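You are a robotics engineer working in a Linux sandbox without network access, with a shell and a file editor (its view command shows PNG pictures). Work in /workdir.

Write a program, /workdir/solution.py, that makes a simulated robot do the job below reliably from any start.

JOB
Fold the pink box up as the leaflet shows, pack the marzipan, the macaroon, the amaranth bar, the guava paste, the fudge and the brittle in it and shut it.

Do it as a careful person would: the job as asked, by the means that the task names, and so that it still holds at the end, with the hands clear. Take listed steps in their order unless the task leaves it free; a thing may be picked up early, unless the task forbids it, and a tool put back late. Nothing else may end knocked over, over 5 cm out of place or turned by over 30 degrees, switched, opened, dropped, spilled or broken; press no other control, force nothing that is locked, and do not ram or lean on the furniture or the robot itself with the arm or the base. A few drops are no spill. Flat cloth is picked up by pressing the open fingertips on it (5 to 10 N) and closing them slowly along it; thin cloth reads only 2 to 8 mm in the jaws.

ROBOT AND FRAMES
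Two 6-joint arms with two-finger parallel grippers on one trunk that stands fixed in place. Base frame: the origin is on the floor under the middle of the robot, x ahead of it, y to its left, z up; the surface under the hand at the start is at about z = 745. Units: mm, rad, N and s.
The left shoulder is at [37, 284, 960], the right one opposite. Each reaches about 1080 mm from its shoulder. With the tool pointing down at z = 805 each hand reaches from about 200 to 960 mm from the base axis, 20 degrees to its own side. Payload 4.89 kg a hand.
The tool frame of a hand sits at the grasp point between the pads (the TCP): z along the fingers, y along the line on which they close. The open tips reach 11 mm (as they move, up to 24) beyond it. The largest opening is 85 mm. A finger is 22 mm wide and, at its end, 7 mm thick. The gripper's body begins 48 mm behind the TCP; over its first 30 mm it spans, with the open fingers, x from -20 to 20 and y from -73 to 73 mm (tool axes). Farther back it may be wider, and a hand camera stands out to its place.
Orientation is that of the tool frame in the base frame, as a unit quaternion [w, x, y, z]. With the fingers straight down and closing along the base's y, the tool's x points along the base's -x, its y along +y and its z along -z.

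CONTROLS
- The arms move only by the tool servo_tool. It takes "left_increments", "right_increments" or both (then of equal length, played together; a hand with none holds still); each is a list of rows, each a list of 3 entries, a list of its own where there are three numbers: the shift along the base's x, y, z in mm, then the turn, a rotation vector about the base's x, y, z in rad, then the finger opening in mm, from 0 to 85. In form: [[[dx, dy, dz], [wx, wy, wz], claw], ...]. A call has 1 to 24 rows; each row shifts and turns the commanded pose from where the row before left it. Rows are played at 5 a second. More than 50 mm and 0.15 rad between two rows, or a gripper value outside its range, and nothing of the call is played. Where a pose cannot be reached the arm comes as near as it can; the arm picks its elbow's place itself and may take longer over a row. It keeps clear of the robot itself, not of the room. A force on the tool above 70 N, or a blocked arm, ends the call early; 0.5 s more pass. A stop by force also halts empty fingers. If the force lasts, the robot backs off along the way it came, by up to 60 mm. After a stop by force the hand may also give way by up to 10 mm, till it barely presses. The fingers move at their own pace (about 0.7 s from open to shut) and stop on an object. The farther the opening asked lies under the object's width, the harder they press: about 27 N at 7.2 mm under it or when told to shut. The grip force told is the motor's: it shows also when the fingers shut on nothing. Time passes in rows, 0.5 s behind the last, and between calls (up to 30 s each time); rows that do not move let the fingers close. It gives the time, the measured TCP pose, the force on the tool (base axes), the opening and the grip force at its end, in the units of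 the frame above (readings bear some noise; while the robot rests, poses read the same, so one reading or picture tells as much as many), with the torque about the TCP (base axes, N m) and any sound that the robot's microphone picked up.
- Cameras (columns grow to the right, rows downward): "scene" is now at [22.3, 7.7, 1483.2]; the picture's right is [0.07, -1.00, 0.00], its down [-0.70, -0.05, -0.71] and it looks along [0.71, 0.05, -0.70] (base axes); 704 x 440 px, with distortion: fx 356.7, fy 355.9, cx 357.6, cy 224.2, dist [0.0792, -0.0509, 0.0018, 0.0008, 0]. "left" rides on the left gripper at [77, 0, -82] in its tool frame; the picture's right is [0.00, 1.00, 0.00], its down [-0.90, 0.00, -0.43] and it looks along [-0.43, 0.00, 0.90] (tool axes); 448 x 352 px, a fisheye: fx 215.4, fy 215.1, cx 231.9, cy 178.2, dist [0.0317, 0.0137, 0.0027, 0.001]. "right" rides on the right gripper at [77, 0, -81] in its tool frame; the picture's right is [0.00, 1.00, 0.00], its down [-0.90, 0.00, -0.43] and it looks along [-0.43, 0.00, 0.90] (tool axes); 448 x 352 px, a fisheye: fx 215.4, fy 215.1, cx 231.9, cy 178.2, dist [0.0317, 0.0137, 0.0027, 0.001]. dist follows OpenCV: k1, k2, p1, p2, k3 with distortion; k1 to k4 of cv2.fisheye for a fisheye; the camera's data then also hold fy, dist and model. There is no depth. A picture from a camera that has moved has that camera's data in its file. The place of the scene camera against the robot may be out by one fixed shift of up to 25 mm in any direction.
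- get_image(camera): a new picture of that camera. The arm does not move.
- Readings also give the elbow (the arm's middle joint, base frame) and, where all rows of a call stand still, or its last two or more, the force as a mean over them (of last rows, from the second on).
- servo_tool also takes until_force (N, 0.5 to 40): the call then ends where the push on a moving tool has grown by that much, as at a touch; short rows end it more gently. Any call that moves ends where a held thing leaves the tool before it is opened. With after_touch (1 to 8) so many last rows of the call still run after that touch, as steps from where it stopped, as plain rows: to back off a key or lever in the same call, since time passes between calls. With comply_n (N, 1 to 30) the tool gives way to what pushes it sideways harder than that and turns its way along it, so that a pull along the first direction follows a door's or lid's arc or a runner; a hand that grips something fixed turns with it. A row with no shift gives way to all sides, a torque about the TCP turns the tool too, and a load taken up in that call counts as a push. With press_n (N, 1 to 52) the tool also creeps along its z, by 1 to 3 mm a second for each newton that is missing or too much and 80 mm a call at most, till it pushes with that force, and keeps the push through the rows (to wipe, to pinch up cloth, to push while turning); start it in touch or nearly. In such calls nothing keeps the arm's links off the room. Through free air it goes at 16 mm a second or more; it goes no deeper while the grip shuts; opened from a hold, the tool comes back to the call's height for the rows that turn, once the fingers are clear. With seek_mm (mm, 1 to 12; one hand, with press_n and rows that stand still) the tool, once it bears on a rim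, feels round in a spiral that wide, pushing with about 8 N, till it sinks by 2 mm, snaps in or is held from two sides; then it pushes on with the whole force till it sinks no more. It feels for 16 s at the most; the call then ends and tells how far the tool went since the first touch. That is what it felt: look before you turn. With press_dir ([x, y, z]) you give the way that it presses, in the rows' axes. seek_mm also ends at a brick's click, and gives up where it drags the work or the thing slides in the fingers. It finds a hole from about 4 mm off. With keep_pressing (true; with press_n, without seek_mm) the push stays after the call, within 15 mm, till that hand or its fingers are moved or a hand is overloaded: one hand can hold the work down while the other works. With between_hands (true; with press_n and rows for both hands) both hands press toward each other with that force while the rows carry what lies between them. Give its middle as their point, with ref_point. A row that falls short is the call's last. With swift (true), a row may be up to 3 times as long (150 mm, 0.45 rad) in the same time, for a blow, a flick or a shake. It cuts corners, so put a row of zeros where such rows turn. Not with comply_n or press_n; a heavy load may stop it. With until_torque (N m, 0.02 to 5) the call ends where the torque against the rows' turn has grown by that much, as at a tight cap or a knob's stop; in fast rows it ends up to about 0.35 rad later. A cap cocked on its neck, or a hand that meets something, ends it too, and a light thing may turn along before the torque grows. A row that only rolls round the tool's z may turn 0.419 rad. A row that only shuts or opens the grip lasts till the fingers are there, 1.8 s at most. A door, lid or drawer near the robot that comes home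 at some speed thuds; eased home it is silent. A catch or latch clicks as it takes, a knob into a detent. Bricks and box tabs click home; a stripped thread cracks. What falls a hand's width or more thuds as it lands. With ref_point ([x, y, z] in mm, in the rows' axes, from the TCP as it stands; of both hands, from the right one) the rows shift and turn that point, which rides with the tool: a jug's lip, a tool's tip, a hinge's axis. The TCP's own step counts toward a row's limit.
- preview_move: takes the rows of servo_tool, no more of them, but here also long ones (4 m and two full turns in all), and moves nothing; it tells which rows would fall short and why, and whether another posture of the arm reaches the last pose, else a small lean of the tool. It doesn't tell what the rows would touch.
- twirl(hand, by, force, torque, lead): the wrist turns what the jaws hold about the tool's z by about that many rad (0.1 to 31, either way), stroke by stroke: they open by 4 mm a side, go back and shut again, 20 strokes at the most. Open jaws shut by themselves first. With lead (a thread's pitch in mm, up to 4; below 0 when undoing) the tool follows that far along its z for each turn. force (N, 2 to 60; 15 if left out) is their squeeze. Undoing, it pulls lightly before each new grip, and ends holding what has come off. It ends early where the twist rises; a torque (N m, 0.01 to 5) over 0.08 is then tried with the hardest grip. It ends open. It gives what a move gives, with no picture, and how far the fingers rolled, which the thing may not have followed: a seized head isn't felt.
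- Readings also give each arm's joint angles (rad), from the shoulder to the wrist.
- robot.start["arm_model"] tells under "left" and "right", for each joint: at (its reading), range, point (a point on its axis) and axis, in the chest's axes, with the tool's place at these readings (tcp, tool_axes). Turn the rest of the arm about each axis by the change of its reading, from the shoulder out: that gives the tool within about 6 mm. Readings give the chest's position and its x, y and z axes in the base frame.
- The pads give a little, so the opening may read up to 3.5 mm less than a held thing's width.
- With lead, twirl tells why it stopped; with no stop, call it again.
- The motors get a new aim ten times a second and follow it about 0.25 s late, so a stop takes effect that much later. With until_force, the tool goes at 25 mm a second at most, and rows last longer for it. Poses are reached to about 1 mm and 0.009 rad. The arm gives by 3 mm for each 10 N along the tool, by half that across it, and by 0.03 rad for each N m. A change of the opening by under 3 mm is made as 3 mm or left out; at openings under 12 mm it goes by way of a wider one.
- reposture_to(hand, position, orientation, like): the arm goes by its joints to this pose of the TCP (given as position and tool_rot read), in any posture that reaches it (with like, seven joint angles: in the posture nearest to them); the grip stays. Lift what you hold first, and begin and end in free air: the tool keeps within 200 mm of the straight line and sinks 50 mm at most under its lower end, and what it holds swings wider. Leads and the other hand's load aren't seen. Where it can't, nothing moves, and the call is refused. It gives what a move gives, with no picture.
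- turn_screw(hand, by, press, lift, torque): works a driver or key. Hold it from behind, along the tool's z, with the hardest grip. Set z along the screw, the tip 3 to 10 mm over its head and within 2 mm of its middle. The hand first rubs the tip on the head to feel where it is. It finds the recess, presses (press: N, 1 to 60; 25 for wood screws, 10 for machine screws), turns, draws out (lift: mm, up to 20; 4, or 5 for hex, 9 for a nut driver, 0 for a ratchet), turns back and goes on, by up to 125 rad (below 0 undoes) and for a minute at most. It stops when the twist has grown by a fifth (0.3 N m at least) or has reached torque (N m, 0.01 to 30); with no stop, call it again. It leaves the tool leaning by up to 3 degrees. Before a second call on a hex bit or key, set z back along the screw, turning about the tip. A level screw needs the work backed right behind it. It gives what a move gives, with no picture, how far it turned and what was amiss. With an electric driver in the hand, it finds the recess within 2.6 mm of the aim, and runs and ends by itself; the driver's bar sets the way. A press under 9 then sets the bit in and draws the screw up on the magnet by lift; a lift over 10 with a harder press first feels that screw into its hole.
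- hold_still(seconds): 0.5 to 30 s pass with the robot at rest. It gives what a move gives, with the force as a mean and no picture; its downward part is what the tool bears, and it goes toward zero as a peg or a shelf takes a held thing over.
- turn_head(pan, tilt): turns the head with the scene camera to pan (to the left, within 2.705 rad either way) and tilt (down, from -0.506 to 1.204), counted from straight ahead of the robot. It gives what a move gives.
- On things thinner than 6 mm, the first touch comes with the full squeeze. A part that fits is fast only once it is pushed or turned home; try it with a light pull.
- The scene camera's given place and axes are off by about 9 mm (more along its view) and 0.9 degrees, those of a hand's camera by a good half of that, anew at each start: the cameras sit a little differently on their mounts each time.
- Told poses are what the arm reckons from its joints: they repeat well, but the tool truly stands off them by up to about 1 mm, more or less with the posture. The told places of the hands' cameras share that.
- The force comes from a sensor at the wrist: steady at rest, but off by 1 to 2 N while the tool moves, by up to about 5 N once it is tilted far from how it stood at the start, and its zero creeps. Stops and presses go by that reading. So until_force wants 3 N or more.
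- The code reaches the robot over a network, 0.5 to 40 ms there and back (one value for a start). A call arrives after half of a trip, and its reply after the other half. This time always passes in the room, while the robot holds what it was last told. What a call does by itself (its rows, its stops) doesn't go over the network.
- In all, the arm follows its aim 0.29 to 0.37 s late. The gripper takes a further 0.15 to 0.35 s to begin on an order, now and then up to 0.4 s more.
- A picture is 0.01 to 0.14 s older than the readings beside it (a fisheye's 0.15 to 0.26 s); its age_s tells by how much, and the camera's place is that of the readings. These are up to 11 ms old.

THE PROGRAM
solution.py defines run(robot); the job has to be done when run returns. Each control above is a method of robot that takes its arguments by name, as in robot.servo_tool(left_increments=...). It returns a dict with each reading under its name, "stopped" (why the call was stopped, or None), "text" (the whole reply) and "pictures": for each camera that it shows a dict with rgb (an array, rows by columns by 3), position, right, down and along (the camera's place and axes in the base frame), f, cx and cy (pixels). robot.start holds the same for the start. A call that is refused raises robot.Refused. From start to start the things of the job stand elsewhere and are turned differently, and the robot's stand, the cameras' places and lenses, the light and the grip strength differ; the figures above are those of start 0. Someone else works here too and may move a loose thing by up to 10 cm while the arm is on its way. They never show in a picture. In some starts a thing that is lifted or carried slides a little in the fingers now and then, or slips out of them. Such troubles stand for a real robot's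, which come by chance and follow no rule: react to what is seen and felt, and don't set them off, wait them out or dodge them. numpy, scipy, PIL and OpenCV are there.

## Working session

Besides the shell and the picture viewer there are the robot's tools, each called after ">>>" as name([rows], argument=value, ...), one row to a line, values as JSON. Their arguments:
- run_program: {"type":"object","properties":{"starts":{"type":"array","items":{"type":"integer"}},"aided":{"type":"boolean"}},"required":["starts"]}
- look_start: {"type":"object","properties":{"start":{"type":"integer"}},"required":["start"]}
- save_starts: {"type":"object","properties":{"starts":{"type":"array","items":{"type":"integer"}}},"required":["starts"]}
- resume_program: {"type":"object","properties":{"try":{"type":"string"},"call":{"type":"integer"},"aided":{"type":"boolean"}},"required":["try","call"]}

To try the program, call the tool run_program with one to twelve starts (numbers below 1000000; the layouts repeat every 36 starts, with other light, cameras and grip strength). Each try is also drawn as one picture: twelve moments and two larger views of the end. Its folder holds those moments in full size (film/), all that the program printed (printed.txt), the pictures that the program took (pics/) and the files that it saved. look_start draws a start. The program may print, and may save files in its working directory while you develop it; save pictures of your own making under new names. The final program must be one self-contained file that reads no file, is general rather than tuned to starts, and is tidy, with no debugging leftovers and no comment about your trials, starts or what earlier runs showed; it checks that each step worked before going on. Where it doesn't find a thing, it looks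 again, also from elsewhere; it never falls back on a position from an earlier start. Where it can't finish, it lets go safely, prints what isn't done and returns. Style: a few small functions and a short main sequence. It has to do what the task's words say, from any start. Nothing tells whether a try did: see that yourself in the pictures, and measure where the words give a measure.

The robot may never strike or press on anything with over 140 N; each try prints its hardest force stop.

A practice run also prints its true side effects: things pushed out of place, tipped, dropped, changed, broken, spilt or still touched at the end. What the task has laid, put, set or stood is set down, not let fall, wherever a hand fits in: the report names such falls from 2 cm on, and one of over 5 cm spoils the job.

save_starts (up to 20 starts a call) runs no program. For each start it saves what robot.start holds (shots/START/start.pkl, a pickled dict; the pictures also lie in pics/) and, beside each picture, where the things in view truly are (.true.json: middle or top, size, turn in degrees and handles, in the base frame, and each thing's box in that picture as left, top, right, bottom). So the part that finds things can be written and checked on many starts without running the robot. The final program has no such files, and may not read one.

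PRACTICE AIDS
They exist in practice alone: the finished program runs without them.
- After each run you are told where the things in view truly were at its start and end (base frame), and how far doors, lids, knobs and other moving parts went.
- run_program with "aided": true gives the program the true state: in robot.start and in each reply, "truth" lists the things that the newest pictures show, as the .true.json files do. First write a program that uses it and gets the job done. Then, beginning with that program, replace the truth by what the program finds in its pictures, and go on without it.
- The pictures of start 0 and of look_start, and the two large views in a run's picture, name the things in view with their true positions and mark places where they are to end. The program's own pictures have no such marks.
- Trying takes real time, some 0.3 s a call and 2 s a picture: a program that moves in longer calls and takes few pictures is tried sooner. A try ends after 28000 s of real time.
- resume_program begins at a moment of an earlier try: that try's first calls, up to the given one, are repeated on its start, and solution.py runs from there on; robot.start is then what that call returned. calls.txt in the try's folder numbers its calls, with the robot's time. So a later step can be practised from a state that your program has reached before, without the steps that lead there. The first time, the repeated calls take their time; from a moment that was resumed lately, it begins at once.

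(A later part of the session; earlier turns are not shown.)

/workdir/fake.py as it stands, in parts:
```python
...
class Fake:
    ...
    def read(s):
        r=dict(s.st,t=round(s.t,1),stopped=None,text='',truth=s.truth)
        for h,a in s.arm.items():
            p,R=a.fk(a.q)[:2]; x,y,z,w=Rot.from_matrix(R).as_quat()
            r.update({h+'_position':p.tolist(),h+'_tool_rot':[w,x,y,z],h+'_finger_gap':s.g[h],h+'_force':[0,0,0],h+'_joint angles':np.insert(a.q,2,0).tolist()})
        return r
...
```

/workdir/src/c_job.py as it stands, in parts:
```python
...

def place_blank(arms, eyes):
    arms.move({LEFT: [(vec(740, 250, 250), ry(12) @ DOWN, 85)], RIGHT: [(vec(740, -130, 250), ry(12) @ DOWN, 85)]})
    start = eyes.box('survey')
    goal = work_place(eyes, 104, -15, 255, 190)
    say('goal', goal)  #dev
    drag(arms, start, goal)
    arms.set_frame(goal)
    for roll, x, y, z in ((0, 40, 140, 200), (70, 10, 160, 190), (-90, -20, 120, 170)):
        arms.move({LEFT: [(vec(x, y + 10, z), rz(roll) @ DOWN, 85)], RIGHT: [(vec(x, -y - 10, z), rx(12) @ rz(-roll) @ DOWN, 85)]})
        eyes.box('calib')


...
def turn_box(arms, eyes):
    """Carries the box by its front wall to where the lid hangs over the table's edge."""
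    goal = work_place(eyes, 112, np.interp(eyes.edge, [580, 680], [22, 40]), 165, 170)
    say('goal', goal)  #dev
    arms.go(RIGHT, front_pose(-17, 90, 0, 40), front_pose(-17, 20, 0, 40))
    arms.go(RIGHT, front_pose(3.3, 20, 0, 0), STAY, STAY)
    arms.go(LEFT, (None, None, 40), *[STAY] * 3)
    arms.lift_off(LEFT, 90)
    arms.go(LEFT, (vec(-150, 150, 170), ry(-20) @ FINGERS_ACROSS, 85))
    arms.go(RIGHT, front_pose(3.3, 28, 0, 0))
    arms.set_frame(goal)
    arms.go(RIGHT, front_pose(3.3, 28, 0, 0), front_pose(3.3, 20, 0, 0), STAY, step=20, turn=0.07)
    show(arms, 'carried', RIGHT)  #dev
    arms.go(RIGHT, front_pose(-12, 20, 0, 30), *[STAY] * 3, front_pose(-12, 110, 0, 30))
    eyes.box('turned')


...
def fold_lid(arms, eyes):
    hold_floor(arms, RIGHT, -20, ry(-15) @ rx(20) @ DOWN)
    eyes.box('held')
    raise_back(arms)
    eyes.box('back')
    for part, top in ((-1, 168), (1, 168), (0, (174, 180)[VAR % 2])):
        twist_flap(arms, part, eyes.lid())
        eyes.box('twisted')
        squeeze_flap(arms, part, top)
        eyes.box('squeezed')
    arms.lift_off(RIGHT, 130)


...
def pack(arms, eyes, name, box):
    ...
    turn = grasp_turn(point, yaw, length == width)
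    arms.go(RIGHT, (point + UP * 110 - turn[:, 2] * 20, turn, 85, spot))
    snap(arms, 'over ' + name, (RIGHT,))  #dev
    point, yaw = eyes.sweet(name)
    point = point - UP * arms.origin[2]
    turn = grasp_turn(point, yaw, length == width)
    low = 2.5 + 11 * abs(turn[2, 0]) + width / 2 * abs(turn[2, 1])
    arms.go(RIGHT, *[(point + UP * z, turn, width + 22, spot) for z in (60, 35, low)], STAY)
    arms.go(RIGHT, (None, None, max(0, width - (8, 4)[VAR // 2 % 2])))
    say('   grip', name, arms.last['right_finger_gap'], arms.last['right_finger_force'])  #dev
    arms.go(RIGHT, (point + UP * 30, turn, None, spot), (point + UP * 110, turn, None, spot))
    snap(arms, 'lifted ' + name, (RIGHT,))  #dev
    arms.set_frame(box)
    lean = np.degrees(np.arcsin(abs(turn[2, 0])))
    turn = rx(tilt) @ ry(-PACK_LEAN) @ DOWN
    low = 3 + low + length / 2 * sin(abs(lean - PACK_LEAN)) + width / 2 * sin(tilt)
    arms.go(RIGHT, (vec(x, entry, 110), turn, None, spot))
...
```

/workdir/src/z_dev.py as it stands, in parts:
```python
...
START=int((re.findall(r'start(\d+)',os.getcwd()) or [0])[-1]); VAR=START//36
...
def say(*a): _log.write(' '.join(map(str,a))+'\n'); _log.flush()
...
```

```bash
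cd /workdir; python3 - <<'E'
s=open('src/c_job.py').read()
s=s.replace("[22, 40]), 165, 170)","[20, 31]), 165, 170)")
s=s.replace("    place_blank(arms, eyes)\n    fold_s","""    if hasattr(robot, 'preview_move') and VAR == 0:  #dev
        for d in (100, 500): r = robot.preview_move(right_increments=[[[d, 0, 0], [0, 0, 0], 85], [[0, 0, -100], [0, 0, 0], 85]]); say(list(r), r['text'][:600])  #dev
    place_blank(arms, eyes)
    fold_s""")
s=s.replace("(174, 180)[VAR % 2]","(174, 180)[START % 2]").replace("(8, 4)[VAR // 2 % 2]","(8, 4)[START // 4 % 2]")
open('src/c_job.py','w').write(s)
E
./mk _aided; python3 fk.py 2>&1 | cut -c1-230 | head -30
```

```text
5 after "LOOK packed guava paste" FAKE call 158 ['right'] gap 525 ['tip', 'w2'] low 73 link dq 0.07 elbow 0.30 xmax 1002 0 []
21 after "LOOK front raised" FAKE call 51 ['right'] gap 37 ['block', 'cam'] low 97 link dq 0.14 elbow 0.28 xmax 744 0 []
31 after "LOOK packed guava paste" FAKE call 156 ['right'] gap 670 ['tip', 'w2'] low 57 link dq 0.05 elbow 0.60 xmax 1034 0 []
31 after "LOOK packed guava paste" FAKE call 157 ['right'] gap 674 ['tip', 'w2'] low 57 link dq 0.00 elbow 0.60 xmax 1033 0 []
31 after "LOOK packed guava paste" FAKE call 158 ['right'] gap 671 ['tip', 'w2'] low 80 link dq 0.07 elbow 0.53 xmax 1033 0 []
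```

>>> run_program(starts=[0,2,5,16,20,21,28,29], aided=true)

```text
start 0: the program crashed; ended at 215 s after 143 calls; force stops 1, the hardest at 84 N; side effects: sweets box is still touched; sweets box inner is still touched; picture: runs/022_start0/film.png
truly, at the start (base frame, mm): pink box middle [745.0, 204.0, 746.0], turned -7.0 degrees; marzipan middle [713.0, -93.0, 762.0], turned 10.0 degrees; pink box inside top [746.0, 206.0, 748.0], turned -7.0 degrees; macaroon middle [720.0, -164.0, 764.0], turned 3.0 degrees; amaranth bar middle [791.0, -85.0, 763.0], turned 12.0 degrees; guava paste middle [798.0, -157.0, 763.0], turned 10.0 degrees; fudge middle [868.0, -77.0, 763.0], turned 3.0 degrees; brittle middle [875.0, -149.0, 762.0], turned 12.0 degrees; pink box left side middle [630.0, 218.0, 746.0], turned to 0.0 degrees (shut 90.0, open 0.0); pink box left front ear middle [615.0, 96.0, 746.0], turned to -0.0 degrees (shut 90.0, open 0.0); pink box front wall middle [731.0, 83.0, 746.0], turned to -0.0 degrees (shut 90.0, open 0.0); pink box left back ear middle [644.0, 338.0, 746.0], turned to 0.0 degrees (shut 90.0, open 0.0); pink box wall top middle [728.0, 55.0, 746.0], turned to -0.0 degrees (shut 90.0, open 0.0); pink box inner wall middle [724.0, 27.0, 746.0], turned to 0.0 degrees (shut 90.0, open 0.0); pink box back wall middle [760.0, 325.0, 746.0], turned to -0.0 degrees (shut 90.0, open 0.0); pink box right side middle [861.0, 190.0, 746.0], turned to 0.0 degrees (shut 90.0, open 0.0)
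truly, at the end (base frame, mm): pink box middle [733.0, 168.0, 746.0], turned -4.0 degrees; marzipan middle [713.0, -93.0, 762.0], turned 10.0 degrees; pink box inside top [733.0, 170.0, 748.0], turned -4.0 degrees; amaranth bar middle [791.0, -85.0, 763.0], turned 12.0 degrees; guava paste middle [798.0, -157.0, 763.0], turned 10.0 degrees; fudge middle [868.0, -77.0, 763.0], turned 3.0 degrees; brittle middle [875.0, -149.0, 762.0], turned 12.0 degrees; pink box left lid wing middle [645.0, 417.0, 747.0], turned to 0.5 degrees (shut 90.0, open 0.0); pink box front wall middle [724.0, 49.0, 757.0], turned to 25.7 degrees (shut 90.0, open 0.0); pink box right front ear middle [794.0, 68.0, 777.0], turned to 85.7 degrees (shut 90.0, open 0.0); pink box inner wall middle [724.0, 46.0, 788.0], turned to 68.6 degrees (shut 90.0, open 0.0); pink box right side middle [830.0, 161.0, 771.0], turned to 77.3 degrees (shut 90.0, open 0.0); pink box left front ear middle [658.0, 78.0, 777.0], turned to 85.6 degrees (shut 90.0, open 0.0); pink box left side middle [636.0, 175.0, 771.0], turned to 78.0 degrees (shut 90.0, open 0.0); pink box wall top middle [722.0, 26.0, 772.0], turned to 54.5 degrees (shut 90.0, open 0.0); pink box left back ear middle [671.0, 268.0, 777.0], turned to 85.0 degrees (shut 90.0, open 0.0)
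truly, parts that move: pink box left side turns from 90 (shut) to 0 (open) degrees: 0 at the start, 0 to 138.3 on the way, 78 at the end; pink box left front ear turns from 90 (shut) to 0 (open) degrees: -0 at the start, -7.6 to 159.8 on the way, 85.6 at the end; pink box front wall turns from 90 (shut) to 0 (open) degrees: -0 at the start, -0 to 91.3 on the way, 25.7 at the end; pink box left back ear turns from 90 (shut) to 0 (open) degrees: 0 at the start, -7.6 to 160.5 on the way, 85 at the end; pink box wall top turns from 90 (shut) to 0 (open) degrees: -0 at the start, -0.1 to 90.9 on the way, 54.5 at the end; pink box inner wall turns from 90 (shut) to 0 (open) degrees: 0 at the start, 0 to 122.8 on the way, 68.6 at the end; pink box back wall turns from 90 (shut) to 0 (open) degrees: -0 at the start, -0 to 0.9 on the way, 0.1 at the end; pink box right side turns from 90 (shut) to 0 (open) degrees: 0 at the start, 0 to 136.7 on the way, 77.3 at the end
Traceback (most recent call last):
  File "solution.py", line 665, in run
    fold_lid(arms, eyes)
    ~~~~~~~~^^^^^^^^^^^^
  File "solution.py", line 561, in fold_lid
    raise_back(arms)
    ~~~~~~~~~~^^^^^^
  File "solution.py", line 492, in raise_back
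    arms.go(LEFT, (vec(-145, 200, 70), ry(-25) @ FINGERS_ACROSS, 0), (vec(-142, 200, -22), turn, 0), *[arc(a) for a in range(-14, 92, 7)], STAY, STAY)
    ~~~~~~~^^^^^^^^^^^^^^^^^^^^^^^^^^^^^^^^^^^^^^^^^^^^^^^^^^^^^^^^^^^^^^^^^^^^^^^^^^^^^^^^^^^^^^^^^^^^^^^^^^^^^^^^^^^^^^^^^^^^^^^^^^^^^^^^^^^^^^^^^^^
  File "solution.py", line 162, in go
    return self.move({hand: way}, **options)
           ~~~~~~~~~^^^^^^^^^^^^^^^^^^^^^^^^
  File "solution.py", line 153, in move
    raise Failed("an arm was stopped: " + why)
<run_path>.Failed: an arm was stopped: stopped in row 8 (left hand): the force on the tool passed its limit at 84 N (the readings are from after the stop); the commanded pose is now the measured one

start 2: the program crashed; ended at 207 s after 146 calls; force stops 1, the hardest at 70 N; side effects: sweets box is still touched; picture: runs/022_start2/film.png
truly, at the start (base frame, mm): pink box middle [844.0, 224.0, 746.0], turned 16.0 degrees; marzipan middle [870.0, -107.0, 762.0], turned -111.0 degrees; pink box inside top [844.0, 225.0, 748.0], turned 16.0 degrees; macaroon middle [805.0, -76.0, 764.0], turned -118.0 degrees; amaranth bar middle [837.0, -177.0, 763.0], turned -109.0 degrees; guava paste middle [771.0, -147.0, 763.0], turned -111.0 degrees; fudge middle [803.0, -248.0, 763.0], turned -118.0 degrees; brittle middle [738.0, -217.0, 762.0], turned -109.0 degrees; pink box left side middle [732.0, 191.0, 746.0], turned to 0.0 degrees (shut 90.0, open 0.0); pink box left back ear middle [699.0, 308.0, 746.0], turned to 0.0 degrees (shut 90.0, open 0.0); pink box left front ear middle [766.0, 74.0, 746.0], turned to -0.0 degrees (shut 90.0, open 0.0); sweets board middle [804.0, -162.0, 749.0], turned 155.0 degrees; pink box left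 lid wing middle [675.0, 426.0, 746.0], turned to 0.0 degrees (shut 90.0, open 0.0); pink box back wall middle [810.0, 341.0, 746.0], turned to -0.0 degrees (shut 90.0, open 0.0); pink box front wall middle [878.0, 107.0, 746.0], turned to -0.0 degrees (shut 90.0, open 0.0); pink box wall top middle [886.0, 79.0, 746.0], turned to -0.0 degrees (shut 90.0, open 0.0)
truly, at the end (base frame, mm): pink box middle [830.0, 225.0, 746.0], turned 1.0 degrees; marzipan middle [870.0, -107.0, 762.0], turned -111.0 degrees; pink box inside top [830.0, 226.0, 748.0], turned 1.0 degrees; macaroon middle [805.0, -76.0, 764.0], turned -118.0 degrees; guava paste middle [771.0, -147.0, 763.0], turned -111.0 degrees; pink box left lid wing middle [721.0, 465.0, 747.0], turned to 0.5 degrees (shut 90.0, open 0.0); pink box right side middle [926.0, 226.0, 771.0], turned to 78.6 degrees (shut 90.0, open 0.0); pink box front wall middle [831.0, 103.0, 747.0], turned to 0.5 degrees (shut 90.0, open 0.0); pink box left front ear middle [762.0, 128.0, 777.0], turned to 84.0 degrees (shut 90.0, open 0.0); pink box left side middle [733.0, 224.0, 771.0], turned to 77.7 degrees (shut 90.0, open 0.0); pink box wall top middle [831.0, 75.0, 749.0], turned to 26.9 degrees (shut 90.0, open 0.0); pink box right front ear middle [928.0, 103.0, 771.0], turned to -0.8 degrees (shut 90.0, open 0.0); pink box right back ear middle [898.0, 322.0, 776.0], turned to 82.9 degrees (shut 90.0, open 0.0); pink box left back ear middle [759.0, 320.0, 777.0], turned to 84.2 degrees (shut 90.0, open 0.0); pink box inner wall middle [831.0, 50.0, 761.0], turned to -0.6 degrees (shut 90.0, open 0.0); pink box back wall middle [829.0, 347.0, 746.0], turned to 0.0 degrees (shut 90.0, open 0.0)
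truly, parts that move: pink box left side turns from 90 (shut) to 0 (open) degrees: 0 at the start, 0 to 134.5 on the way, 77.7 at the end; pink box left back ear turns from 90 (shut) to 0 (open) degrees: 0 at the start, -0.6 to 160.9 on the way, 84.2 at the end; pink box left front ear turns from 90 (shut) to 0 (open) degrees: -0 at the start, -0.6 to 160.4 on the way, 84 at the end; pink box left lid wing turns from 90 (shut) to 0 (open) degrees: 0 at the start, 0 to 0.5 on the way, 0.5 at the end; pink box back wall turns from 90 (shut) to 0 (open) degrees: -0 at the start, -0.1 to 0.3 on the way, 0 at the end; pink box front wall turns from 90 (shut) to 0 (open) degrees: -0 at the start, -0 to 2.2 on the way, 0.5 at the end; pink box wall top turns from 90 (shut) to 0 (open) degrees: -0 at the start, -0.2 to 27 on the way, 26.9 at the end; pink box lid turns from 90 (shut) to 0 (open) degrees: -0 at the start, -0 to -0 on the way, -0 at the end
Traceback (most recent call last):
  File "solution.py", line 665, in run
    fold_lid(arms, eyes)
    ~~~~~~~~^^^^^^^^^^^^
  File "solution.py", line 561, in fold_lid
    raise_back(arms)
    ~~~~~~~~~~^^^^^^
  File "solution.py", line 492, in raise_back
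    arms.go(LEFT, (vec(-145, 200, 70), ry(-25) @ FINGERS_ACROSS, 0), (vec(-142, 200, -22), turn, 0), *[arc(a) for a in range(-14, 92, 7)], STAY, STAY)
    ~~~~~~~^^^^^^^^^^^^^^^^^^^^^^^^^^^^^^^^^^^^^^^^^^^^^^^^^^^^^^^^^^^^^^^^^^^^^^^^^^^^^^^^^^^^^^^^^^^^^^^^^^^^^^^^^^^^^^^^^^^^^^^^^^^^^^^^^^^^^^^^^^^
  File "solution.py", line 162, in go
    return self.move({hand: way}, **options)
           ~~~~~~~~~^^^^^^^^^^^^^^^^^^^^^^^^
  File "solution.py", line 153, in move
    raise Failed("an arm was stopped: " + why)
<run_path>.Failed: an arm was stopped: stopped in row 9 (left hand): the force on the tool passed its limit at 70 N (the readings are from after the stop); the commanded pose is now the measured one

start 5: the program ran to its end; ended at 487 s after 323 calls; force stops 0; side effects: none; picture: runs/022_start5/film.png
truly, at the start (base frame, mm): pink box middle [730.0, 310.0, 746.0], turned -28.0 degrees; marzipan middle [840.0, 6.0, 762.0], turned 10.0 degrees; pink box inside top [731.0, 311.0, 748.0], turned -28.0 degrees; macaroon middle [847.0, -65.0, 764.0], turned 3.0 degrees; amaranth bar middle [917.0, 14.0, 763.0], turned 12.0 degrees; guava paste middle [925.0, -57.0, 763.0], turned 10.0 degrees; fudge middle [995.0, 23.0, 763.0], turned 3.0 degrees; brittle middle [1003.0, -49.0, 762.0], turned 12.0 degrees; pink box left back ear middle [685.0, 472.0, 746.0], turned to 0.0 degrees (shut 90.0, open 0.0); pink box left side middle [627.0, 365.0, 746.0], turned to -0.0 degrees (shut 90.0, open 0.0); pink box back wall middle [788.0, 417.0, 746.0], turned to -0.0 degrees (shut 90.0, open 0.0); pink box left lid wing middle [750.0, 573.0, 746.0], turned to 0.0 degrees (shut 90.0, open 0.0); pink box left front ear middle [569.0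, 257.0, 746.0], turned to -0.0 degrees (shut 90.0, open 0.0); pink box lid middle [843.0, 519.0, 746.0], turned to 0.0 degrees (shut 90.0, open 0.0); pink box front wall middle [672.0, 202.0, 746.0], turned to -0.0 degrees (shut 90.0, open 0.0); pink box right back ear middle [890.0, 361.0, 746.0], turned to 0.0 degrees (shut 90.0, open 0.0)
truly, at the end (base frame, mm): pink box middle [694.0, 211.0, 746.0], turned 19.0 degrees; marzipan middle [748.0, 174.0, 756.0], turned 2.0 degrees; pink box inside top [694.0, 213.0, 748.0], turned 19.0 degrees; macaroon middle [680.0, 155.0, 758.0], turned 1.0 degrees; amaranth bar middle [729.0, 226.0, 757.0], turned 18.0 degrees; guava paste middle [660.0, 202.0, 757.0], turned 18.0 degrees; fudge middle [710.0, 279.0, 757.0], turned 18.0 degrees; brittle middle [644.0, 255.0, 756.0], turned 19.0 degrees; pink box wall top middle [724.0, 123.0, 796.0], turned to 91.2 degrees (shut 90.0, open 0.0); pink box front wall middle [726.0, 120.0, 772.0], turned to 89.4 degrees (shut 90.0, open 0.0); pink box lid flap middle [674.0, 271.0, 953.0], turned to 101.3 degrees (shut 90.0, open 0.0); pink box inner wall middle [723.0, 126.0, 772.0], turned to 88.0 degrees (shut 90.0, open 0.0); pink box lid middle [660.0, 311.0, 874.0], turned to 54.3 degrees (shut 90.0, open 0.0); pink box left lid wing middle [585.0, 264.0, 872.0], turned to 93.2 degrees (shut 90.0, open 0.0); pink box right lid wing middle [747.0, 319.0, 872.0], turned to 95.0 degrees (shut 90.0, open 0.0); pink box left side middle [607.0, 182.0, 772.0], turned to 89.4 degrees (shut 90.0, open 0.0)
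truly, parts that move: pink box left back ear turns from 90 (shut) to 0 (open) degrees: 0 at the start, -5.5 to 161.3 on the way, 85.4 at the end; pink box left side turns from 90 (shut) to 0 (open) degrees: -0 at the start, -0 to 137.2 on the way, 89.4 at the end; pink box back wall turns from 90 (shut) to 0 (open) degrees: -0 at the start, -0.1 to 90.5 on the way, 50.5 at the end; pink box left lid wing turns from 90 (shut) to 0 (open) degrees: 0 at the start, -0.1 to 167.2 on the way, 93.2 at the end; pink box left front ear turns from 90 (shut) to 0 (open) degrees: -0 at the start, -5.5 to 160 on the way, 89.6 at the end; pink box lid turns from 90 (shut) to 0 (open) degrees: 0 at the start, -0.9 to 90.9 on the way, 54.3 at the end; pink box front wall turns from 90 (shut) to 0 (open) degrees: -0 at the start, -0 to 91.1 on the way, 89.4 at the end; pink box right back ear turns from 90 (shut) to 0 (open) degrees: 0 at the start, -2.9 to 163.9 on the way, 86.7 at the end

start 16: the program crashed; ended at 212 s after 143 calls; force stops 1, the hardest at 89 N; side effects: sweets box is still touched; picture: runs/022_start16/film.png
truly, at the start (base frame, mm): pink box middle [792.0, 310.0, 746.0], turned -30.0 degrees; marzipan middle [724.0, -7.0, 762.0], turned 12.0 degrees; pink box inside top [793.0, 311.0, 748.0], turned -30.0 degrees; macaroon middle [734.0, -78.0, 764.0], turned 5.0 degrees; amaranth bar middle [801.0, 5.0, 763.0], turned 14.0 degrees; guava paste middle [811.0, -67.0, 763.0], turned 12.0 degrees; fudge middle [878.0, 16.0, 763.0], turned 5.0 degrees; brittle middle [889.0, -55.0, 762.0], turned 14.0 degrees; pink box left front ear middle [629.0, 263.0, 746.0], turned to -0.0 degrees (shut 90.0, open 0.0); pink box left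 side middle [691.0, 368.0, 746.0], turned to 0.0 degrees (shut 90.0, open 0.0); pink box front wall middle [730.0, 205.0, 746.0], turned to -0.0 degrees (shut 90.0, open 0.0); pink box wall top middle [716.0, 180.0, 746.0], turned to -0.0 degrees (shut 90.0, open 0.0); pink box inner wall middle [702.0, 156.0, 746.0], turned to 0.0 degrees (shut 90.0, open 0.0); pink box left back ear middle [752.0, 473.0, 746.0], turned to 0.0 degrees (shut 90.0, open 0.0); sweets board middle [806.0, -31.0, 749.0], turned -82.0 degrees; pink box back wall middle [853.0, 415.0, 746.0], turned to -0.0 degrees (shut 90.0, open 0.0)
truly, at the end (base frame, mm): pink box middle [728.0, 322.0, 747.0], turned -24.0 degrees; marzipan middle [724.0, -7.0, 762.0], turned 12.0 degrees; pink box inside top [728.0, 323.0, 748.0], turned -24.0 degrees; amaranth bar middle [801.0, 5.0, 763.0], turned 14.0 degrees; guava paste middle [811.0, -67.0, 763.0], turned 12.0 degrees; fudge middle [878.0, 16.0, 763.0], turned 5.0 degrees; brittle middle [889.0, -55.0, 762.0], turned 14.0 degrees; pink box left lid wing middle [727.0, 586.0, 747.0], turned to 0.5 degrees (shut 90.0, open 0.0); pink box left back ear middle [669.0, 480.0, 747.0], turned to 0.1 degrees (shut 90.0, open 0.0); pink box right front ear middle [751.0, 207.0, 777.0], turned to 84.1 degrees (shut 90.0, open 0.0); pink box right side middle [816.0, 283.0, 771.0], turned to 78.9 degrees (shut 90.0, open 0.0); pink box front wall middle [679.0, 210.0, 747.0], turned to 0.0 degrees (shut 90.0, open 0.0); pink box wall top middle [667.0, 184.0, 747.0], turned to -0.1 degrees (shut 90.0, open 0.0); pink box left side middle [621.0, 369.0, 747.0], turned to 0.1 degrees (shut 90.0, open 0.0); pink box right back ear middle [828.0, 380.0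, 776.0], turned to 89.0 degrees (shut 90.0, open 0.0); pink box back wall middle [776.0, 433.0, 747.0], turned to -0.0 degrees (shut 90.0, open 0.0)
truly, parts that move: pink box left front ear turns from 90 (shut) to 0 (open) degrees: -0 at the start, -0 to 0.1 on the way, 0.1 at the end; pink box left side turns from 90 (shut) to 0 (open) degrees: 0 at the start, 0 to 0.1 on the way, 0.1 at the end; pink box front wall turns from 90 (shut) to 0 (open) degrees: -0 at the start, -0 to 0.1 on the way, 0 at the end; pink box wall top turns from 90 (shut) to 0 (open) degrees: -0 at the start, -0.1 to -0 on the way, -0.1 at the end; pink box inner wall turns from 90 (shut) to 0 (open) degrees: 0 at the start, 0 to 0.1 on the way, 0.1 at the end; pink box left back ear turns from 90 (shut) to 0 (open) degrees: 0 at the start, 0 to 0.1 on the way, 0.1 at the end; pink box back wall turns from 90 (shut) to 0 (open) degrees: -0 at the start, -0 to 0.2 on the way, -0 at the end; pink box right front ear turns from 90 (shut) to 0 (open) degrees: -0 at the start, -4.1 to 160.8 on the way, 84.1 at the end
Traceback (most recent call last):
  File "solution.py", line 665, in run
    fold_lid(arms, eyes)
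    ~~~~~~~~^^^^^^^^^^^^
  File "solution.py", line 561, in fold_lid
    raise_back(arms)
    ~~~~~~~~~~^^^^^^
  File "solution.py", line 492, in raise_back
    arms.go(LEFT, (vec(-145, 200, 70), ry(-25) @ FINGERS_ACROSS, 0), (vec(-142, 200, -22), turn, 0), *[arc(a) for a in range(-14, 92, 7)], STAY, STAY)
    ~~~~~~~^^^^^^^^^^^^^^^^^^^^^^^^^^^^^^^^^^^^^^^^^^^^^^^^^^^^^^^^^^^^^^^^^^^^^^^^^^^^^^^^^^^^^^^^^^^^^^^^^^^^^^^^^^^^^^^^^^^^^^^^^^^^^^^^^^^^^^^^^^^
  File "solution.py", line 162, in go
    return self.move({hand: way}, **options)
           ~~~~~~~~~^^^^^^^^^^^^^^^^^^^^^^^^
  File "solution.py", line 153, in move
    raise Failed("an arm was stopped: " + why)
<run_path>.Failed: an arm was stopped: stopped in row 9 (left hand): the force on the tool passed its limit at 89 N (the readings are from after the stop); the commanded pose is now the measured one

start 20: the program crashed; ended at 34 s after 30 calls; force stops 1, the hardest at 70 N; side effects: sweets box is still touched; picture: runs/022_start20/film.png
truly, at the start (base frame, mm): pink box middle [846.0, 344.0, 746.0], turned -17.0 degrees; marzipan middle [651.0, -12.0, 762.0], turned 22.0 degrees; pink box inside top [846.0, 345.0, 748.0], turned -17.0 degrees; macaroon middle [673.0, -80.0, 764.0], turned 15.0 degrees; amaranth bar middle [725.0, 13.0, 763.0], turned 24.0 degrees; guava paste middle [747.0, -55.0, 763.0], turned 22.0 degrees; fudge middle [799.0, 38.0, 763.0], turned 15.0 degrees; brittle middle [821.0, -30.0, 762.0], turned 24.0 degrees; pink box left front ear middle [699.0, 261.0, 746.0], turned to -0.0 degrees (shut 90.0, open 0.0); pink box left side middle [734.0, 378.0, 746.0], turned to 0.0 degrees (shut 90.0, open 0.0); teal t-shirt middle [976.0, -262.0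, 781.0], its own corners (two of the hem, then the upper outer ends) [[981.0, -341.0, 750.0], [972.0, -269.0, 750.0], [1074.0, -213.0, 750.0], [899.0, -317.0, 750.0]], the middle of its top edge [999.0, -178.0, 754.0], 21% lying open; sweets board middle [736.0, -21.0, 749.0], turned -72.0 degrees; pink box front wall middle [810.0, 227.0, 746.0], turned to -0.0 degrees (shut 90.0, open 0.0); pink box wall top middle [802.0, 200.0, 746.0], turned to -0.0 degrees (shut 90.0, open 0.0); pink box inner wall middle [794.0, 173.0, 746.0], turned to 0.0 degrees (shut 90.0, open 0.0); washing tray middle [985.0, -265.0, 775.0], turned 0.0 degrees
truly, at the end (base frame, mm): pink box middle [749.0, 354.0, 746.0], turned -17.0 degrees; marzipan middle [651.0, -12.0, 762.0], turned 22.0 degrees; pink box inside top [749.0, 355.0, 748.0], turned -17.0 degrees; amaranth bar middle [725.0, 13.0, 763.0], turned 24.0 degrees; guava paste middle [747.0, -55.0, 763.0], turned 22.0 degrees; fudge middle [799.0, 38.0, 763.0], turned 15.0 degrees; brittle middle [821.0, -30.0, 762.0], turned 24.0 degrees; pink box left side middle [637.0, 388.0, 747.0], turned to 0.0 degrees (shut 90.0, open 0.0); pink box front wall middle [712.0, 237.0, 747.0], turned to 0.2 degrees (shut 90.0, open 0.0); pink box wall top middle [704.0, 210.0, 747.0], turned to -0.2 degrees (shut 90.0, open 0.0); pink box left back ear middle [674.0, 504.0, 747.0], turned to 0.2 degrees (shut 90.0, open 0.0); pink box inner wall middle [696.0, 184.0, 747.0], turned to -0.2 degrees (shut 90.0, open 0.0); pink box right side middle [860.0, 319.0, 747.0], turned to 0.1 degrees (shut 90.0, open 0.0); pink box right front ear middle [823.0, 202.0, 747.0], turned to 0.1 degrees (shut 90.0, open 0.0); pink box left front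 ear middle [601.0, 272.0, 747.0], turned to 0.0 degrees (shut 90.0, open 0.0); pink box back wall middle [785.0, 470.0, 746.0], turned to 0.0 degrees (shut 90.0, open 0.0)
truly, parts that move: pink box left front ear turns from 90 (shut) to 0 (open) degrees: -0 at the start, -0 to -0 on the way, 0 at the end; pink box left side turns from 90 (shut) to 0 (open) degrees: 0 at the start, 0 to 0 on the way, 0 at the end; pink box front wall turns from 90 (shut) to 0 (open) degrees: -0 at the start, -0 to 0.2 on the way, 0.2 at the end; pink box wall top turns from 90 (shut) to 0 (open) degrees: -0 at the start, -0.2 to -0 on the way, -0.2 at the end; pink box inner wall turns from 90 (shut) to 0 (open) degrees: 0 at the start, -0.2 to 0 on the way, -0.2 at the end; pink box right front ear turns from 90 (shut) to 0 (open) degrees: -0 at the start, -0 to 0.1 on the way, 0.1 at the end; pink box right side turns from 90 (shut) to 0 (open) degrees: 0 at the start, 0 to 0.1 on the way, 0.1 at the end; pink box lid turns from 90 (shut) to 0 (open) degrees: 0 at the start, 0 to 0.1 on the way, 0 at the end
Traceback (most recent call last):
  File "solution.py", line 662, in run
    fold_sides_and_ears(arms, eyes)
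    ~~~~~~~~~~~~~~~~~~~^^^^^^^^^^^^
  File "solution.py", line 349, in fold_sides_and_ears
    fold_side(arms, side)
    ~~~~~~~~~^^^^^^^^^^^^
  File "solution.py", line 315, in fold_side
    arms.go(LEFT, (outside + UP * (25 if side > 0 else 70), *rest), (outside, *rest), *rise,
    ~~~~~~~^^^^^^^^^^^^^^^^^^^^^^^^^^^^^^^^^^^^^^^^^^^^^^^^^^^^^^^^^^^^^^^^^^^^^^^^^^^^^^^^^
  File "solution.py", line 162, in go
    return self.move({hand: way}, **options)
           ~~~~~~~~~^^^^^^^^^^^^^^^^^^^^^^^^
  File "solution.py", line 153, in move
    raise Failed("an arm was stopped: " + why)
<run_path>.Failed: an arm was stopped: stopped in row 12 (left hand): the force on the tool passed its limit at 70 N (the readings are from after the stop); the commanded pose is now the measured one

start 21: the program crashed; ended at 36 s after 30 calls; force stops 1, the hardest at 82 N; side effects: sweets box is still touched; picture: runs/022_start21/film.png
truly, at the start (base frame, mm): pink box middle [859.0, 337.0, 746.0], turned 1.0 degrees; marzipan middle [757.0, -142.0, 762.0], turned 101.0 degrees; pink box inside top [859.0, 339.0, 748.0], turned 1.0 degrees; macaroon middle [828.0, -133.0, 764.0], turned 94.0 degrees; amaranth bar middle [747.0, -65.0, 763.0], turned 103.0 degrees; guava paste middle [818.0, -56.0, 763.0], turned 101.0 degrees; fudge middle [737.0, 13.0, 763.0], turned 94.0 degrees; brittle middle [809.0, 22.0, 762.0], turned 103.0 degrees; pink box left side middle [742.0, 334.0, 746.0], turned to 0.0 degrees (shut 90.0, open 0.0); pink box left front ear middle [745.0, 212.0, 746.0], turned to -0.0 degrees (shut 90.0, open 0.0); pink box left back ear middle [740.0, 455.0, 746.0], turned to 0.0 degrees (shut 90.0, open 0.0); pink box front wall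 middle [862.0, 215.0, 746.0], turned to -0.0 degrees (shut 90.0, open 0.0); pink box wall top middle [863.0, 187.0, 746.0], turned to -0.0 degrees (shut 90.0, open 0.0); pink box inner wall middle [863.0, 159.0, 746.0], turned to 0.0 degrees (shut 90.0, open 0.0); pink box back wall middle [856.0, 459.0, 746.0], turned to -0.0 degrees (shut 90.0, open 0.0); sweets board middle [783.0, -60.0, 749.0], turned 7.0 degrees
truly, at the end (base frame, mm): pink box middle [787.0, 326.0, 746.0], turned -5.0 degrees; marzipan middle [757.0, -142.0, 762.0], turned 101.0 degrees; pink box inside top [788.0, 327.0, 748.0], turned -5.0 degrees; macaroon middle [828.0, -133.0, 764.0], turned 94.0 degrees; amaranth bar middle [747.0, -65.0, 763.0], turned 103.0 degrees; guava paste middle [818.0, -56.0, 763.0], turned 101.0 degrees; fudge middle [737.0, 13.0, 763.0], turned 94.0 degrees; brittle middle [809.0, 22.0, 762.0], turned 103.0 degrees; pink box left side middle [671.0, 335.0, 747.0], turned to 0.1 degrees (shut 90.0, open 0.0); pink box front wall middle [778.0, 204.0, 747.0], turned to 0.0 degrees (shut 90.0, open 0.0); pink box wall top middle [775.0, 176.0, 747.0], turned to -0.1 degrees (shut 90.0, open 0.0); pink box left back ear middle [681.0, 456.0, 747.0], turned to 0.1 degrees (shut 90.0, open 0.0); pink box inner wall middle [773.0, 148.0, 747.0], turned to 0.1 degrees (shut 90.0, open 0.0); pink box right side middle [904.0, 316.0, 747.0], turned to 0.0 degrees (shut 90.0, open 0.0); pink box right front ear middle [894.0, 194.0, 747.0], turned to 0.1 degrees (shut 90.0, open 0.0); pink box left front ear middle [661.0, 213.0, 747.0], turned to 0.1 degrees (shut 90.0, open 0.0)
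truly, parts that move: pink box left side turns from 90 (shut) to 0 (open) degrees: 0 at the start, 0 to 0.1 on the way, 0.1 at the end; pink box left front ear turns from 90 (shut) to 0 (open) degrees: -0 at the start, -0 to 0.1 on the way, 0.1 at the end; pink box left back ear turns from 90 (shut) to 0 (open) degrees: 0 at the start, 0 to 0.1 on the way, 0.1 at the end; pink box front wall turns from 90 (shut) to 0 (open) degrees: -0 at the start, -0 to -0 on the way, 0 at the end; pink box wall top turns from 90 (shut) to 0 (open) degrees: -0 at the start, -0.1 to -0 on the way, -0.1 at the end; pink box inner wall turns from 90 (shut) to 0 (open) degrees: 0 at the start, 0 to 0.2 on the way, 0.1 at the end; pink box back wall turns from 90 (shut) to 0 (open) degrees: -0 at the start, -0.1 to -0 on the way, -0 at the end; pink box lid turns from 90 (shut) to 0 (open) degrees: 0 at the start, 0 to 0.1 on the way, 0 at the end
Traceback (most recent call last):
  File "solution.py", line 662, in run
    fold_sides_and_ears(arms, eyes)
    ~~~~~~~~~~~~~~~~~~~^^^^^^^^^^^^
  File "solution.py", line 349, in fold_sides_and_ears
    fold_side(arms, side)
    ~~~~~~~~~^^^^^^^^^^^^
  File "solution.py", line 315, in fold_side
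    arms.go(LEFT, (outside + UP * (25 if side > 0 else 70), *rest), (outside, *rest), *rise,
    ~~~~~~~^^^^^^^^^^^^^^^^^^^^^^^^^^^^^^^^^^^^^^^^^^^^^^^^^^^^^^^^^^^^^^^^^^^^^^^^^^^^^^^^^
  File "solution.py", line 162, in go
    return self.move({hand: way}, **options)
           ~~~~~~~~~^^^^^^^^^^^^^^^^^^^^^^^^
  File "solution.py", line 153, in move
    raise Failed("an arm was stopped: " + why)
<run_path>.Failed: an arm was stopped: stopped in row 17 (left hand): the force on the tool passed its limit at 82 N (the readings are from after the stop); the commanded pose is now the measured one

start 28: the program ran to its end; ended at 480 s after 319 calls; force stops 0; side effects: none; picture: runs/022_start28/film.png
truly, at the start (base frame, mm): pink box middle [791.0, 246.0, 746.0], turned 11.0 degrees; marzipan middle [775.0, -41.0, 762.0], turned -76.0 degrees; pink box inside top [790.0, 248.0, 748.0], turned 11.0 degrees; macaroon middle [704.0, -54.0, 764.0], turned -83.0 degrees; amaranth bar middle [789.0, -117.0, 763.0], turned -74.0 degrees; guava paste middle [719.0, -131.0, 763.0], turned -76.0 degrees; fudge middle [804.0, -194.0, 763.0], turned -83.0 degrees; brittle middle [733.0, -207.0, 762.0], turned -74.0 degrees; pink box back wall middle [767.0, 366.0, 746.0], turned to -0.0 degrees (shut 90.0, open 0.0); pink box left back ear middle [652.0, 342.0, 746.0], turned to 0.0 degrees (shut 90.0, open 0.0); pink box left side middle [676.0, 223.0, 746.0], turned to 0.0 degrees (shut 90.0, open 0.0); pink box lid middle [743.0, 480.0, 746.0], turned to 0.0 degrees (shut 90.0, open 0.0); pink box left lid wing middle [638.0, 462.0, 746.0], turned to 0.0 degrees (shut 90.0, open 0.0); pink box right back ear middle [881.0, 388.0, 746.0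], turned to 0.0 degrees (shut 90.0, open 0.0); pink box right side middle [905.0, 269.0, 746.0], turned to -0.0 degrees (shut 90.0, open 0.0); pink box right lid wing middle [847.0, 504.0, 746.0], turned to 0.0 degrees (shut 90.0, open 0.0)
truly, at the end (base frame, mm): pink box middle [749.0, 169.0, 746.0], turned 25.0 degrees; marzipan middle [807.0, 136.0, 756.0], turned -76.0 degrees; pink box inside top [748.0, 171.0, 748.0], turned 25.0 degrees; macaroon middle [740.0, 111.0, 758.0], turned -86.0 degrees; amaranth bar middle [780.0, 185.0, 757.0], turned -156.0 degrees; guava paste middle [715.0, 156.0, 757.0], turned -155.0 degrees; fudge middle [756.0, 237.0, 757.0], turned -155.0 degrees; brittle middle [691.0, 206.0, 756.0], turned -155.0 degrees; pink box wall top middle [788.0, 84.0, 796.0], turned to 91.0 degrees (shut 90.0, open 0.0); pink box front wall middle [789.0, 81.0, 772.0], turned to 89.4 degrees (shut 90.0, open 0.0); pink box inner wall middle [786.0, 88.0, 772.0], turned to 88.2 degrees (shut 90.0, open 0.0); pink box lid flap middle [719.0, 233.0, 955.0], turned to 100.8 degrees (shut 90.0, open 0.0); pink box lid middle [702.0, 268.0, 874.0], turned to 52.8 degrees (shut 90.0, open 0.0); pink box right lid wing middle [789.0, 287.0, 873.0], turned to 91.6 degrees (shut 90.0, open 0.0); pink box left side middle [665.0, 130.0, 772.0], turned to 89.2 degrees (shut 90.0, open 0.0); pink box right side middle [832.0, 208.0, 772.0], turned to 89.3 degrees (shut 90.0, open 0.0)
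truly, parts that move: pink box back wall turns from 90 (shut) to 0 (open) degrees: -0 at the start, -0.1 to 90.5 on the way, 49.6 at the end; pink box left back ear turns from 90 (shut) to 0 (open) degrees: 0 at the start, -0.2 to 160.3 on the way, 84.2 at the end; pink box left side turns from 90 (shut) to 0 (open) degrees: 0 at the start, 0 to 134.2 on the way, 89.2 at the end; pink box lid turns from 90 (shut) to 0 (open) degrees: 0 at the start, -0.8 to 89.3 on the way, 52.8 at the end; pink box left lid wing turns from 90 (shut) to 0 (open) degrees: 0 at the start, -16.8 to 3.4 on the way, -5.7 at the end; pink box right back ear turns from 90 (shut) to 0 (open) degrees: 0 at the start, -3.2 to 159.1 on the way, 86.4 at the end; pink box right side turns from 90 (shut) to 0 (open) degrees: -0 at the start, -0 to 136.1 on the way, 89.3 at the end; pink box right lid wing turns from 90 (shut) to 0 (open) degrees: 0 at the start, -0.1 to 161.9 on the way, 91.6 at the end

start 29: the program crashed; ended at 210 s after 145 calls; force stops 1, the hardest at 77 N; side effects: sweets box is still touched; picture: runs/022_start29/film.png
truly, at the start (base frame, mm): pink box middle [861.0, 243.0, 746.0], turned 6.0 degrees; marzipan middle [754.0, -282.0, 762.0], turned 120.0 degrees; pink box inside top [861.0, 244.0, 748.0], turned 6.0 degrees; macaroon middle [819.0, -251.0, 764.0], turned 113.0 degrees; amaranth bar middle [721.0, -212.0, 763.0], turned 122.0 degrees; guava paste middle [785.0, -180.0, 763.0], turned 120.0 degrees; fudge middle [687.0, -141.0, 763.0], turned 113.0 degrees; brittle middle [752.0, -110.0, 762.0], turned 122.0 degrees; pink box left front ear middle [757.0, 109.0, 746.0], turned to -0.0 degrees (shut 90.0, open 0.0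); pink box left side middle [745.0, 231.0, 746.0], turned to 0.0 degrees (shut 90.0, open 0.0); pink box front wall middle [873.0, 122.0, 746.0], turned to -0.0 degrees (shut 90.0, open 0.0); pink box left back ear middle [733.0, 352.0, 746.0], turned to 0.0 degrees (shut 90.0, open 0.0); pink box wall top middle [876.0, 93.0, 746.0], turned to -0.0 degrees (shut 90.0, open 0.0); pink box inner wall middle [878.0, 66.0, 746.0], turned to 0.0 degrees (shut 90.0, open 0.0); pink box back wall middle [849.0, 364.0, 746.0], turned to -0.0 degrees (shut 90.0, open 0.0); sweets board middle [753.0, -196.0, 749.0], turned 26.0 degrees
truly, at the end (base frame, mm): pink box middle [800.0, 225.0, 746.0], turned -3.0 degrees; pink box inside top [801.0, 227.0, 748.0], turned -3.0 degrees; guava paste middle [785.0, -180.0, 763.0], turned 120.0 degrees; brittle middle [752.0, -110.0, 762.0], turned 122.0 degrees; pink box left lid wing middle [705.0, 471.0, 747.0], turned to 0.4 degrees (shut 90.0, open 0.0); pink box left back ear middle [689.0, 351.0, 747.0], turned to 0.2 degrees (shut 90.0, open 0.0); pink box right side middle [897.0, 221.0, 771.0], turned to 78.6 degrees (shut 90.0, open 0.0); pink box front wall middle [795.0, 103.0, 747.0], turned to 0.1 degrees (shut 90.0, open 0.0); pink box wall top middle [794.0, 75.0, 747.0], turned to -0.1 degrees (shut 90.0, open 0.0); pink box left side middle [684.0, 230.0, 747.0], turned to 0.0 degrees (shut 90.0, open 0.0); pink box right front ear middle [892.0, 98.0, 771.0], turned to -0.9 degrees (shut 90.0, open 0.0); pink box right back ear middle [873.0, 315.0, 777.0], turned to 89.3 degrees (shut 90.0, open 0.0); pink box back wall middle [806.0, 347.0, 746.0], turned to 0.0 degrees (shut 90.0, open 0.0); pink box inner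 wall middle [793.0, 47.0, 747.0], turned to 0.1 degrees (shut 90.0, open 0.0); pink box left front ear middle [679.0, 108.0, 747.0], turned to 0.0 degrees (shut 90.0, open 0.0); pink box lid middle [811.0, 463.0, 746.0], turned to -0.0 degrees (shut 90.0, open 0.0)
truly, parts that move: pink box left front ear turns from 90 (shut) to 0 (open) degrees: -0 at the start, -0 to -0 on the way, 0 at the end; pink box left side turns from 90 (shut) to 0 (open) degrees: 0 at the start, 0 to 0.1 on the way, 0 at the end; pink box front wall turns from 90 (shut) to 0 (open) degrees: -0 at the start, -0 to 0.1 on the way, 0.1 at the end; pink box left back ear turns from 90 (shut) to 0 (open) degrees: 0 at the start, 0 to 0.2 on the way, 0.2 at the end; pink box wall top turns from 90 (shut) to 0 (open) degrees: -0 at the start, -0.1 to -0 on the way, -0.1 at the end; pink box inner wall turns from 90 (shut) to 0 (open) degrees: 0 at the start, 0 to 0.1 on the way, 0.1 at the end; pink box back wall turns from 90 (shut) to 0 (open) degrees: -0 at the start, -0 to 0.1 on the way, 0 at the end; pink box left lid wing turns from 90 (shut) to 0 (open) degrees: 0 at the start, 0 to 0.5 on the way, 0.4 at the end
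Traceback (most recent call last):
  File "solution.py", line 665, in run
    fold_lid(arms, eyes)
    ~~~~~~~~^^^^^^^^^^^^
  File "solution.py", line 561, in fold_lid
    raise_back(arms)
    ~~~~~~~~~~^^^^^^
  File "solution.py", line 492, in raise_back
    arms.go(LEFT, (vec(-145, 200, 70), ry(-25) @ FINGERS_ACROSS, 0), (vec(-142, 200, -22), turn, 0), *[arc(a) for a in range(-14, 92, 7)], STAY, STAY)
    ~~~~~~~^^^^^^^^^^^^^^^^^^^^^^^^^^^^^^^^^^^^^^^^^^^^^^^^^^^^^^^^^^^^^^^^^^^^^^^^^^^^^^^^^^^^^^^^^^^^^^^^^^^^^^^^^^^^^^^^^^^^^^^^^^^^^^^^^^^^^^^^^^^
  File "solution.py", line 162, in go
    return self.move({hand: way}, **options)
           ~~~~~~~~~^^^^^^^^^^^^^^^^^^^^^^^^
  File "solution.py", line 153, in move
    raise Failed("an arm was stopped: " + why)
<run_path>.Failed: an arm was stopped: stopped in row 9 (left hand): the force on the tool passed its limit at 77 N (the readings are from after the stop); the commanded pose is now the measured one
```

```bash
cd /workdir; for s in 0 2 16 20 21 29; do echo "== $s"; grep -v NOTE runs/022_start$s/log.txt | sed -n '/goal/,/LOOK held/p' | head -12 | grep -v calib | cut -c1-170; done; head -4 runs/022_start0/log.txt | cut -c1-900
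```

```text
== 0
goal [681.         211.90198396 -15.        ]
[7.9] touch |l [770 403 2] F[-1 0 6] g0 |r [724 35 3] F[-2 0 5] g0 box 745 204 y-7 
   z [np.float64(2.3), np.float64(2.9)]
[11.0] dragged |l [734 406 2] F[3 2 8] g0 |r [639 48 3] F[4 0 8] g0 box 701 209 y-12 
   z [np.float64(2.1), np.float64(2.8)]
[28.9] hold |r [-1 -46 9] F[-5 -2 35] g0 box 700 208 y-12 
[31.1] LOOK held |l [-50 41 130] F[1 0 0] g85 |r [-1 -47 9] F[-6 -2 37] g0 box 700 209 y-12 
goal [689. 170.  20.]
[205.6] carried |r [7 -94 22] F[0 1 2] g0 box 728 182 y-5 fw=23 iw=94 lfe=96 ls=78 rfe=96 rs=77 wt=78 
== 2
goal [779.         229.03764444 -15.        ]
[7.7] touch |l [789 416 3] F[-2 -1 7] g0 |r [891 60 4] F[-2 -1 7] g0 box 844 224 y16 
   z [np.float64(2.5), np.float64(4.12)]
[10.8] dragged |l [830 423 3] F[-4 2 10] g0 |r [737 65 4] F[2 -1 8] g0 box 818 223 y0 
   z [np.float64(2.5), np.float64(4.08)]
[27.7] hold |r [0 -46 8] F[-9 -4 34] g0 box 818 223 y0 
[29.8] LOOK held |l [-50 41 131] F[0 0 0] g85 |r [0 -46 8] F[-9 -4 36] g0 box 818 223 y0 
goal [787.   170.    30.45]
[197.9] carried |r [8 -94 22] F[-1 0 1] g0 box 829 224 y1 lbe=84 lfe=84 ls=78 rs=79 wt=27 
== 16
goal [684.         302.78162523 -15.        ]
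[7.8] touch |l [892 483 2] F[-2 0 6] g0 |r [707 163 3] F[-1 -1 5] g0 box 792 310 y-30 
   z [np.float64(2.5), np.float64(2.5)]
[10.6] dragged |l [738 496 2] F[4 0 10] g0 |r [641 139 3] F[3 1 8] g0 box 723 306 y-24 
   z [np.float64(2.4), np.float64(2.5)]
[27.7] hold |r [-1 -48 8] F[-4 -8 34] g0 box 722 306 y-24 
[29.7] LOOK held |l [-51 40 130] F[0 0 1] g85 |r [-2 -48 8] F[-5 -9 36] g0 box 723 306 y-24 
goal [692.         212.78162523  20.        ]
   ASTRAY left [ -0.3  -0.2 -11.8]
== 20
goal [684.         341.59816949 -15.        ]
[7.5] touch |l [905 535 2] F[-2 -1 4] g0 |r [797 182 4] F[-2 0 6] g0 box 846 344 y-17 
   z [np.float64(2.4), np.float64(4.46)]
[11.9] dragged |l [739 535 2] F[6 1 8] g0 |r [641 178 4] F[0 -2 10] g0 box 749 353 y-17 
   z [np.float64(2.3), np.float64(3.57)]
[28.8] hold |r [2 -44 9] F[-5 -5 34] g0 box 749 353 y-17 
[30.9] LOOK held |l [-49 40 130] F[0 -1 0] g85 |r [1 -44 9] F[-6 -6 36] g0 box 749 353 y-17 
== 21
goal [724.         318.30078547 -15.        ]
[7.7] touch |l [854 538 3] F[-1 0 5] g0 |r [862 168 5] F[-1 0 9] g0 box 859 337 y1 
   z [np.float64(2.7), np.float64(5.09)]
[12.2] dragged |l [776 511 3] F[0 -2 9] g0 |r [682 154 4] F[2 1 8] g0 box 787 325 y-5 
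   z [np.float64(2.8), np.float64(3.59)]
[29.6] hold |r [1 -46 9] F[-8 -5 33] g0 box 787 325 y-5 
[31.8] LOOK held |l [-51 39 130] F[0 0 0] g85 |r [1 -47 9] F[-8 -5 35] g0 box 787 326 y-5 
== 29
goal [730.        195.0924023 -15.       ]
[7.7] touch |l [840 442 2] F[-1 0 5] g0 |r [879 74 4] F[-2 0 7] g0 box 861 243 y6 
   z [np.float64(2.5), np.float64(4.0)]
[12.2] dragged |l [783 388 2] F[0 -2 8] g0 |r [687 31 2] F[1 0 5] g0 box 797 213 y-3 
   z [np.float64(2.4), np.float64(2.25)]
[29.2] hold |r [0 -45 9] F[-10 -5 33] g0 box 797 214 y-3 
[30.5] LOOK held |l [-50 41 131] F[0 0 0] g85 |r [0 -45 9] F[-10 -4 35] g0 box 797 214 y-3 
goal [738.   170.    25.06]
   ASTRAY left [ -0.1  -1.3 -13. ]
edge 577.0 VAR 0
['stopped', 'text', 'every row is in reach', 'truth', 'pictures'] every row is in reach
['stopped', 'text', 'right hand would fall short', 'truth', 'pictures'] right hand would fall short: row 1, 2 (row 1: joint 3 at its end (1 is at the shoulder); short by 161.0 mm and 0.0 rad; no clear posture reaches the last pose from here)
[2.0] LOOK survey |l [-11 45 250] F[1 0 0] g85 |r [34 -332 250] F[0 1 0] g85 box 745 204 y-7 
```

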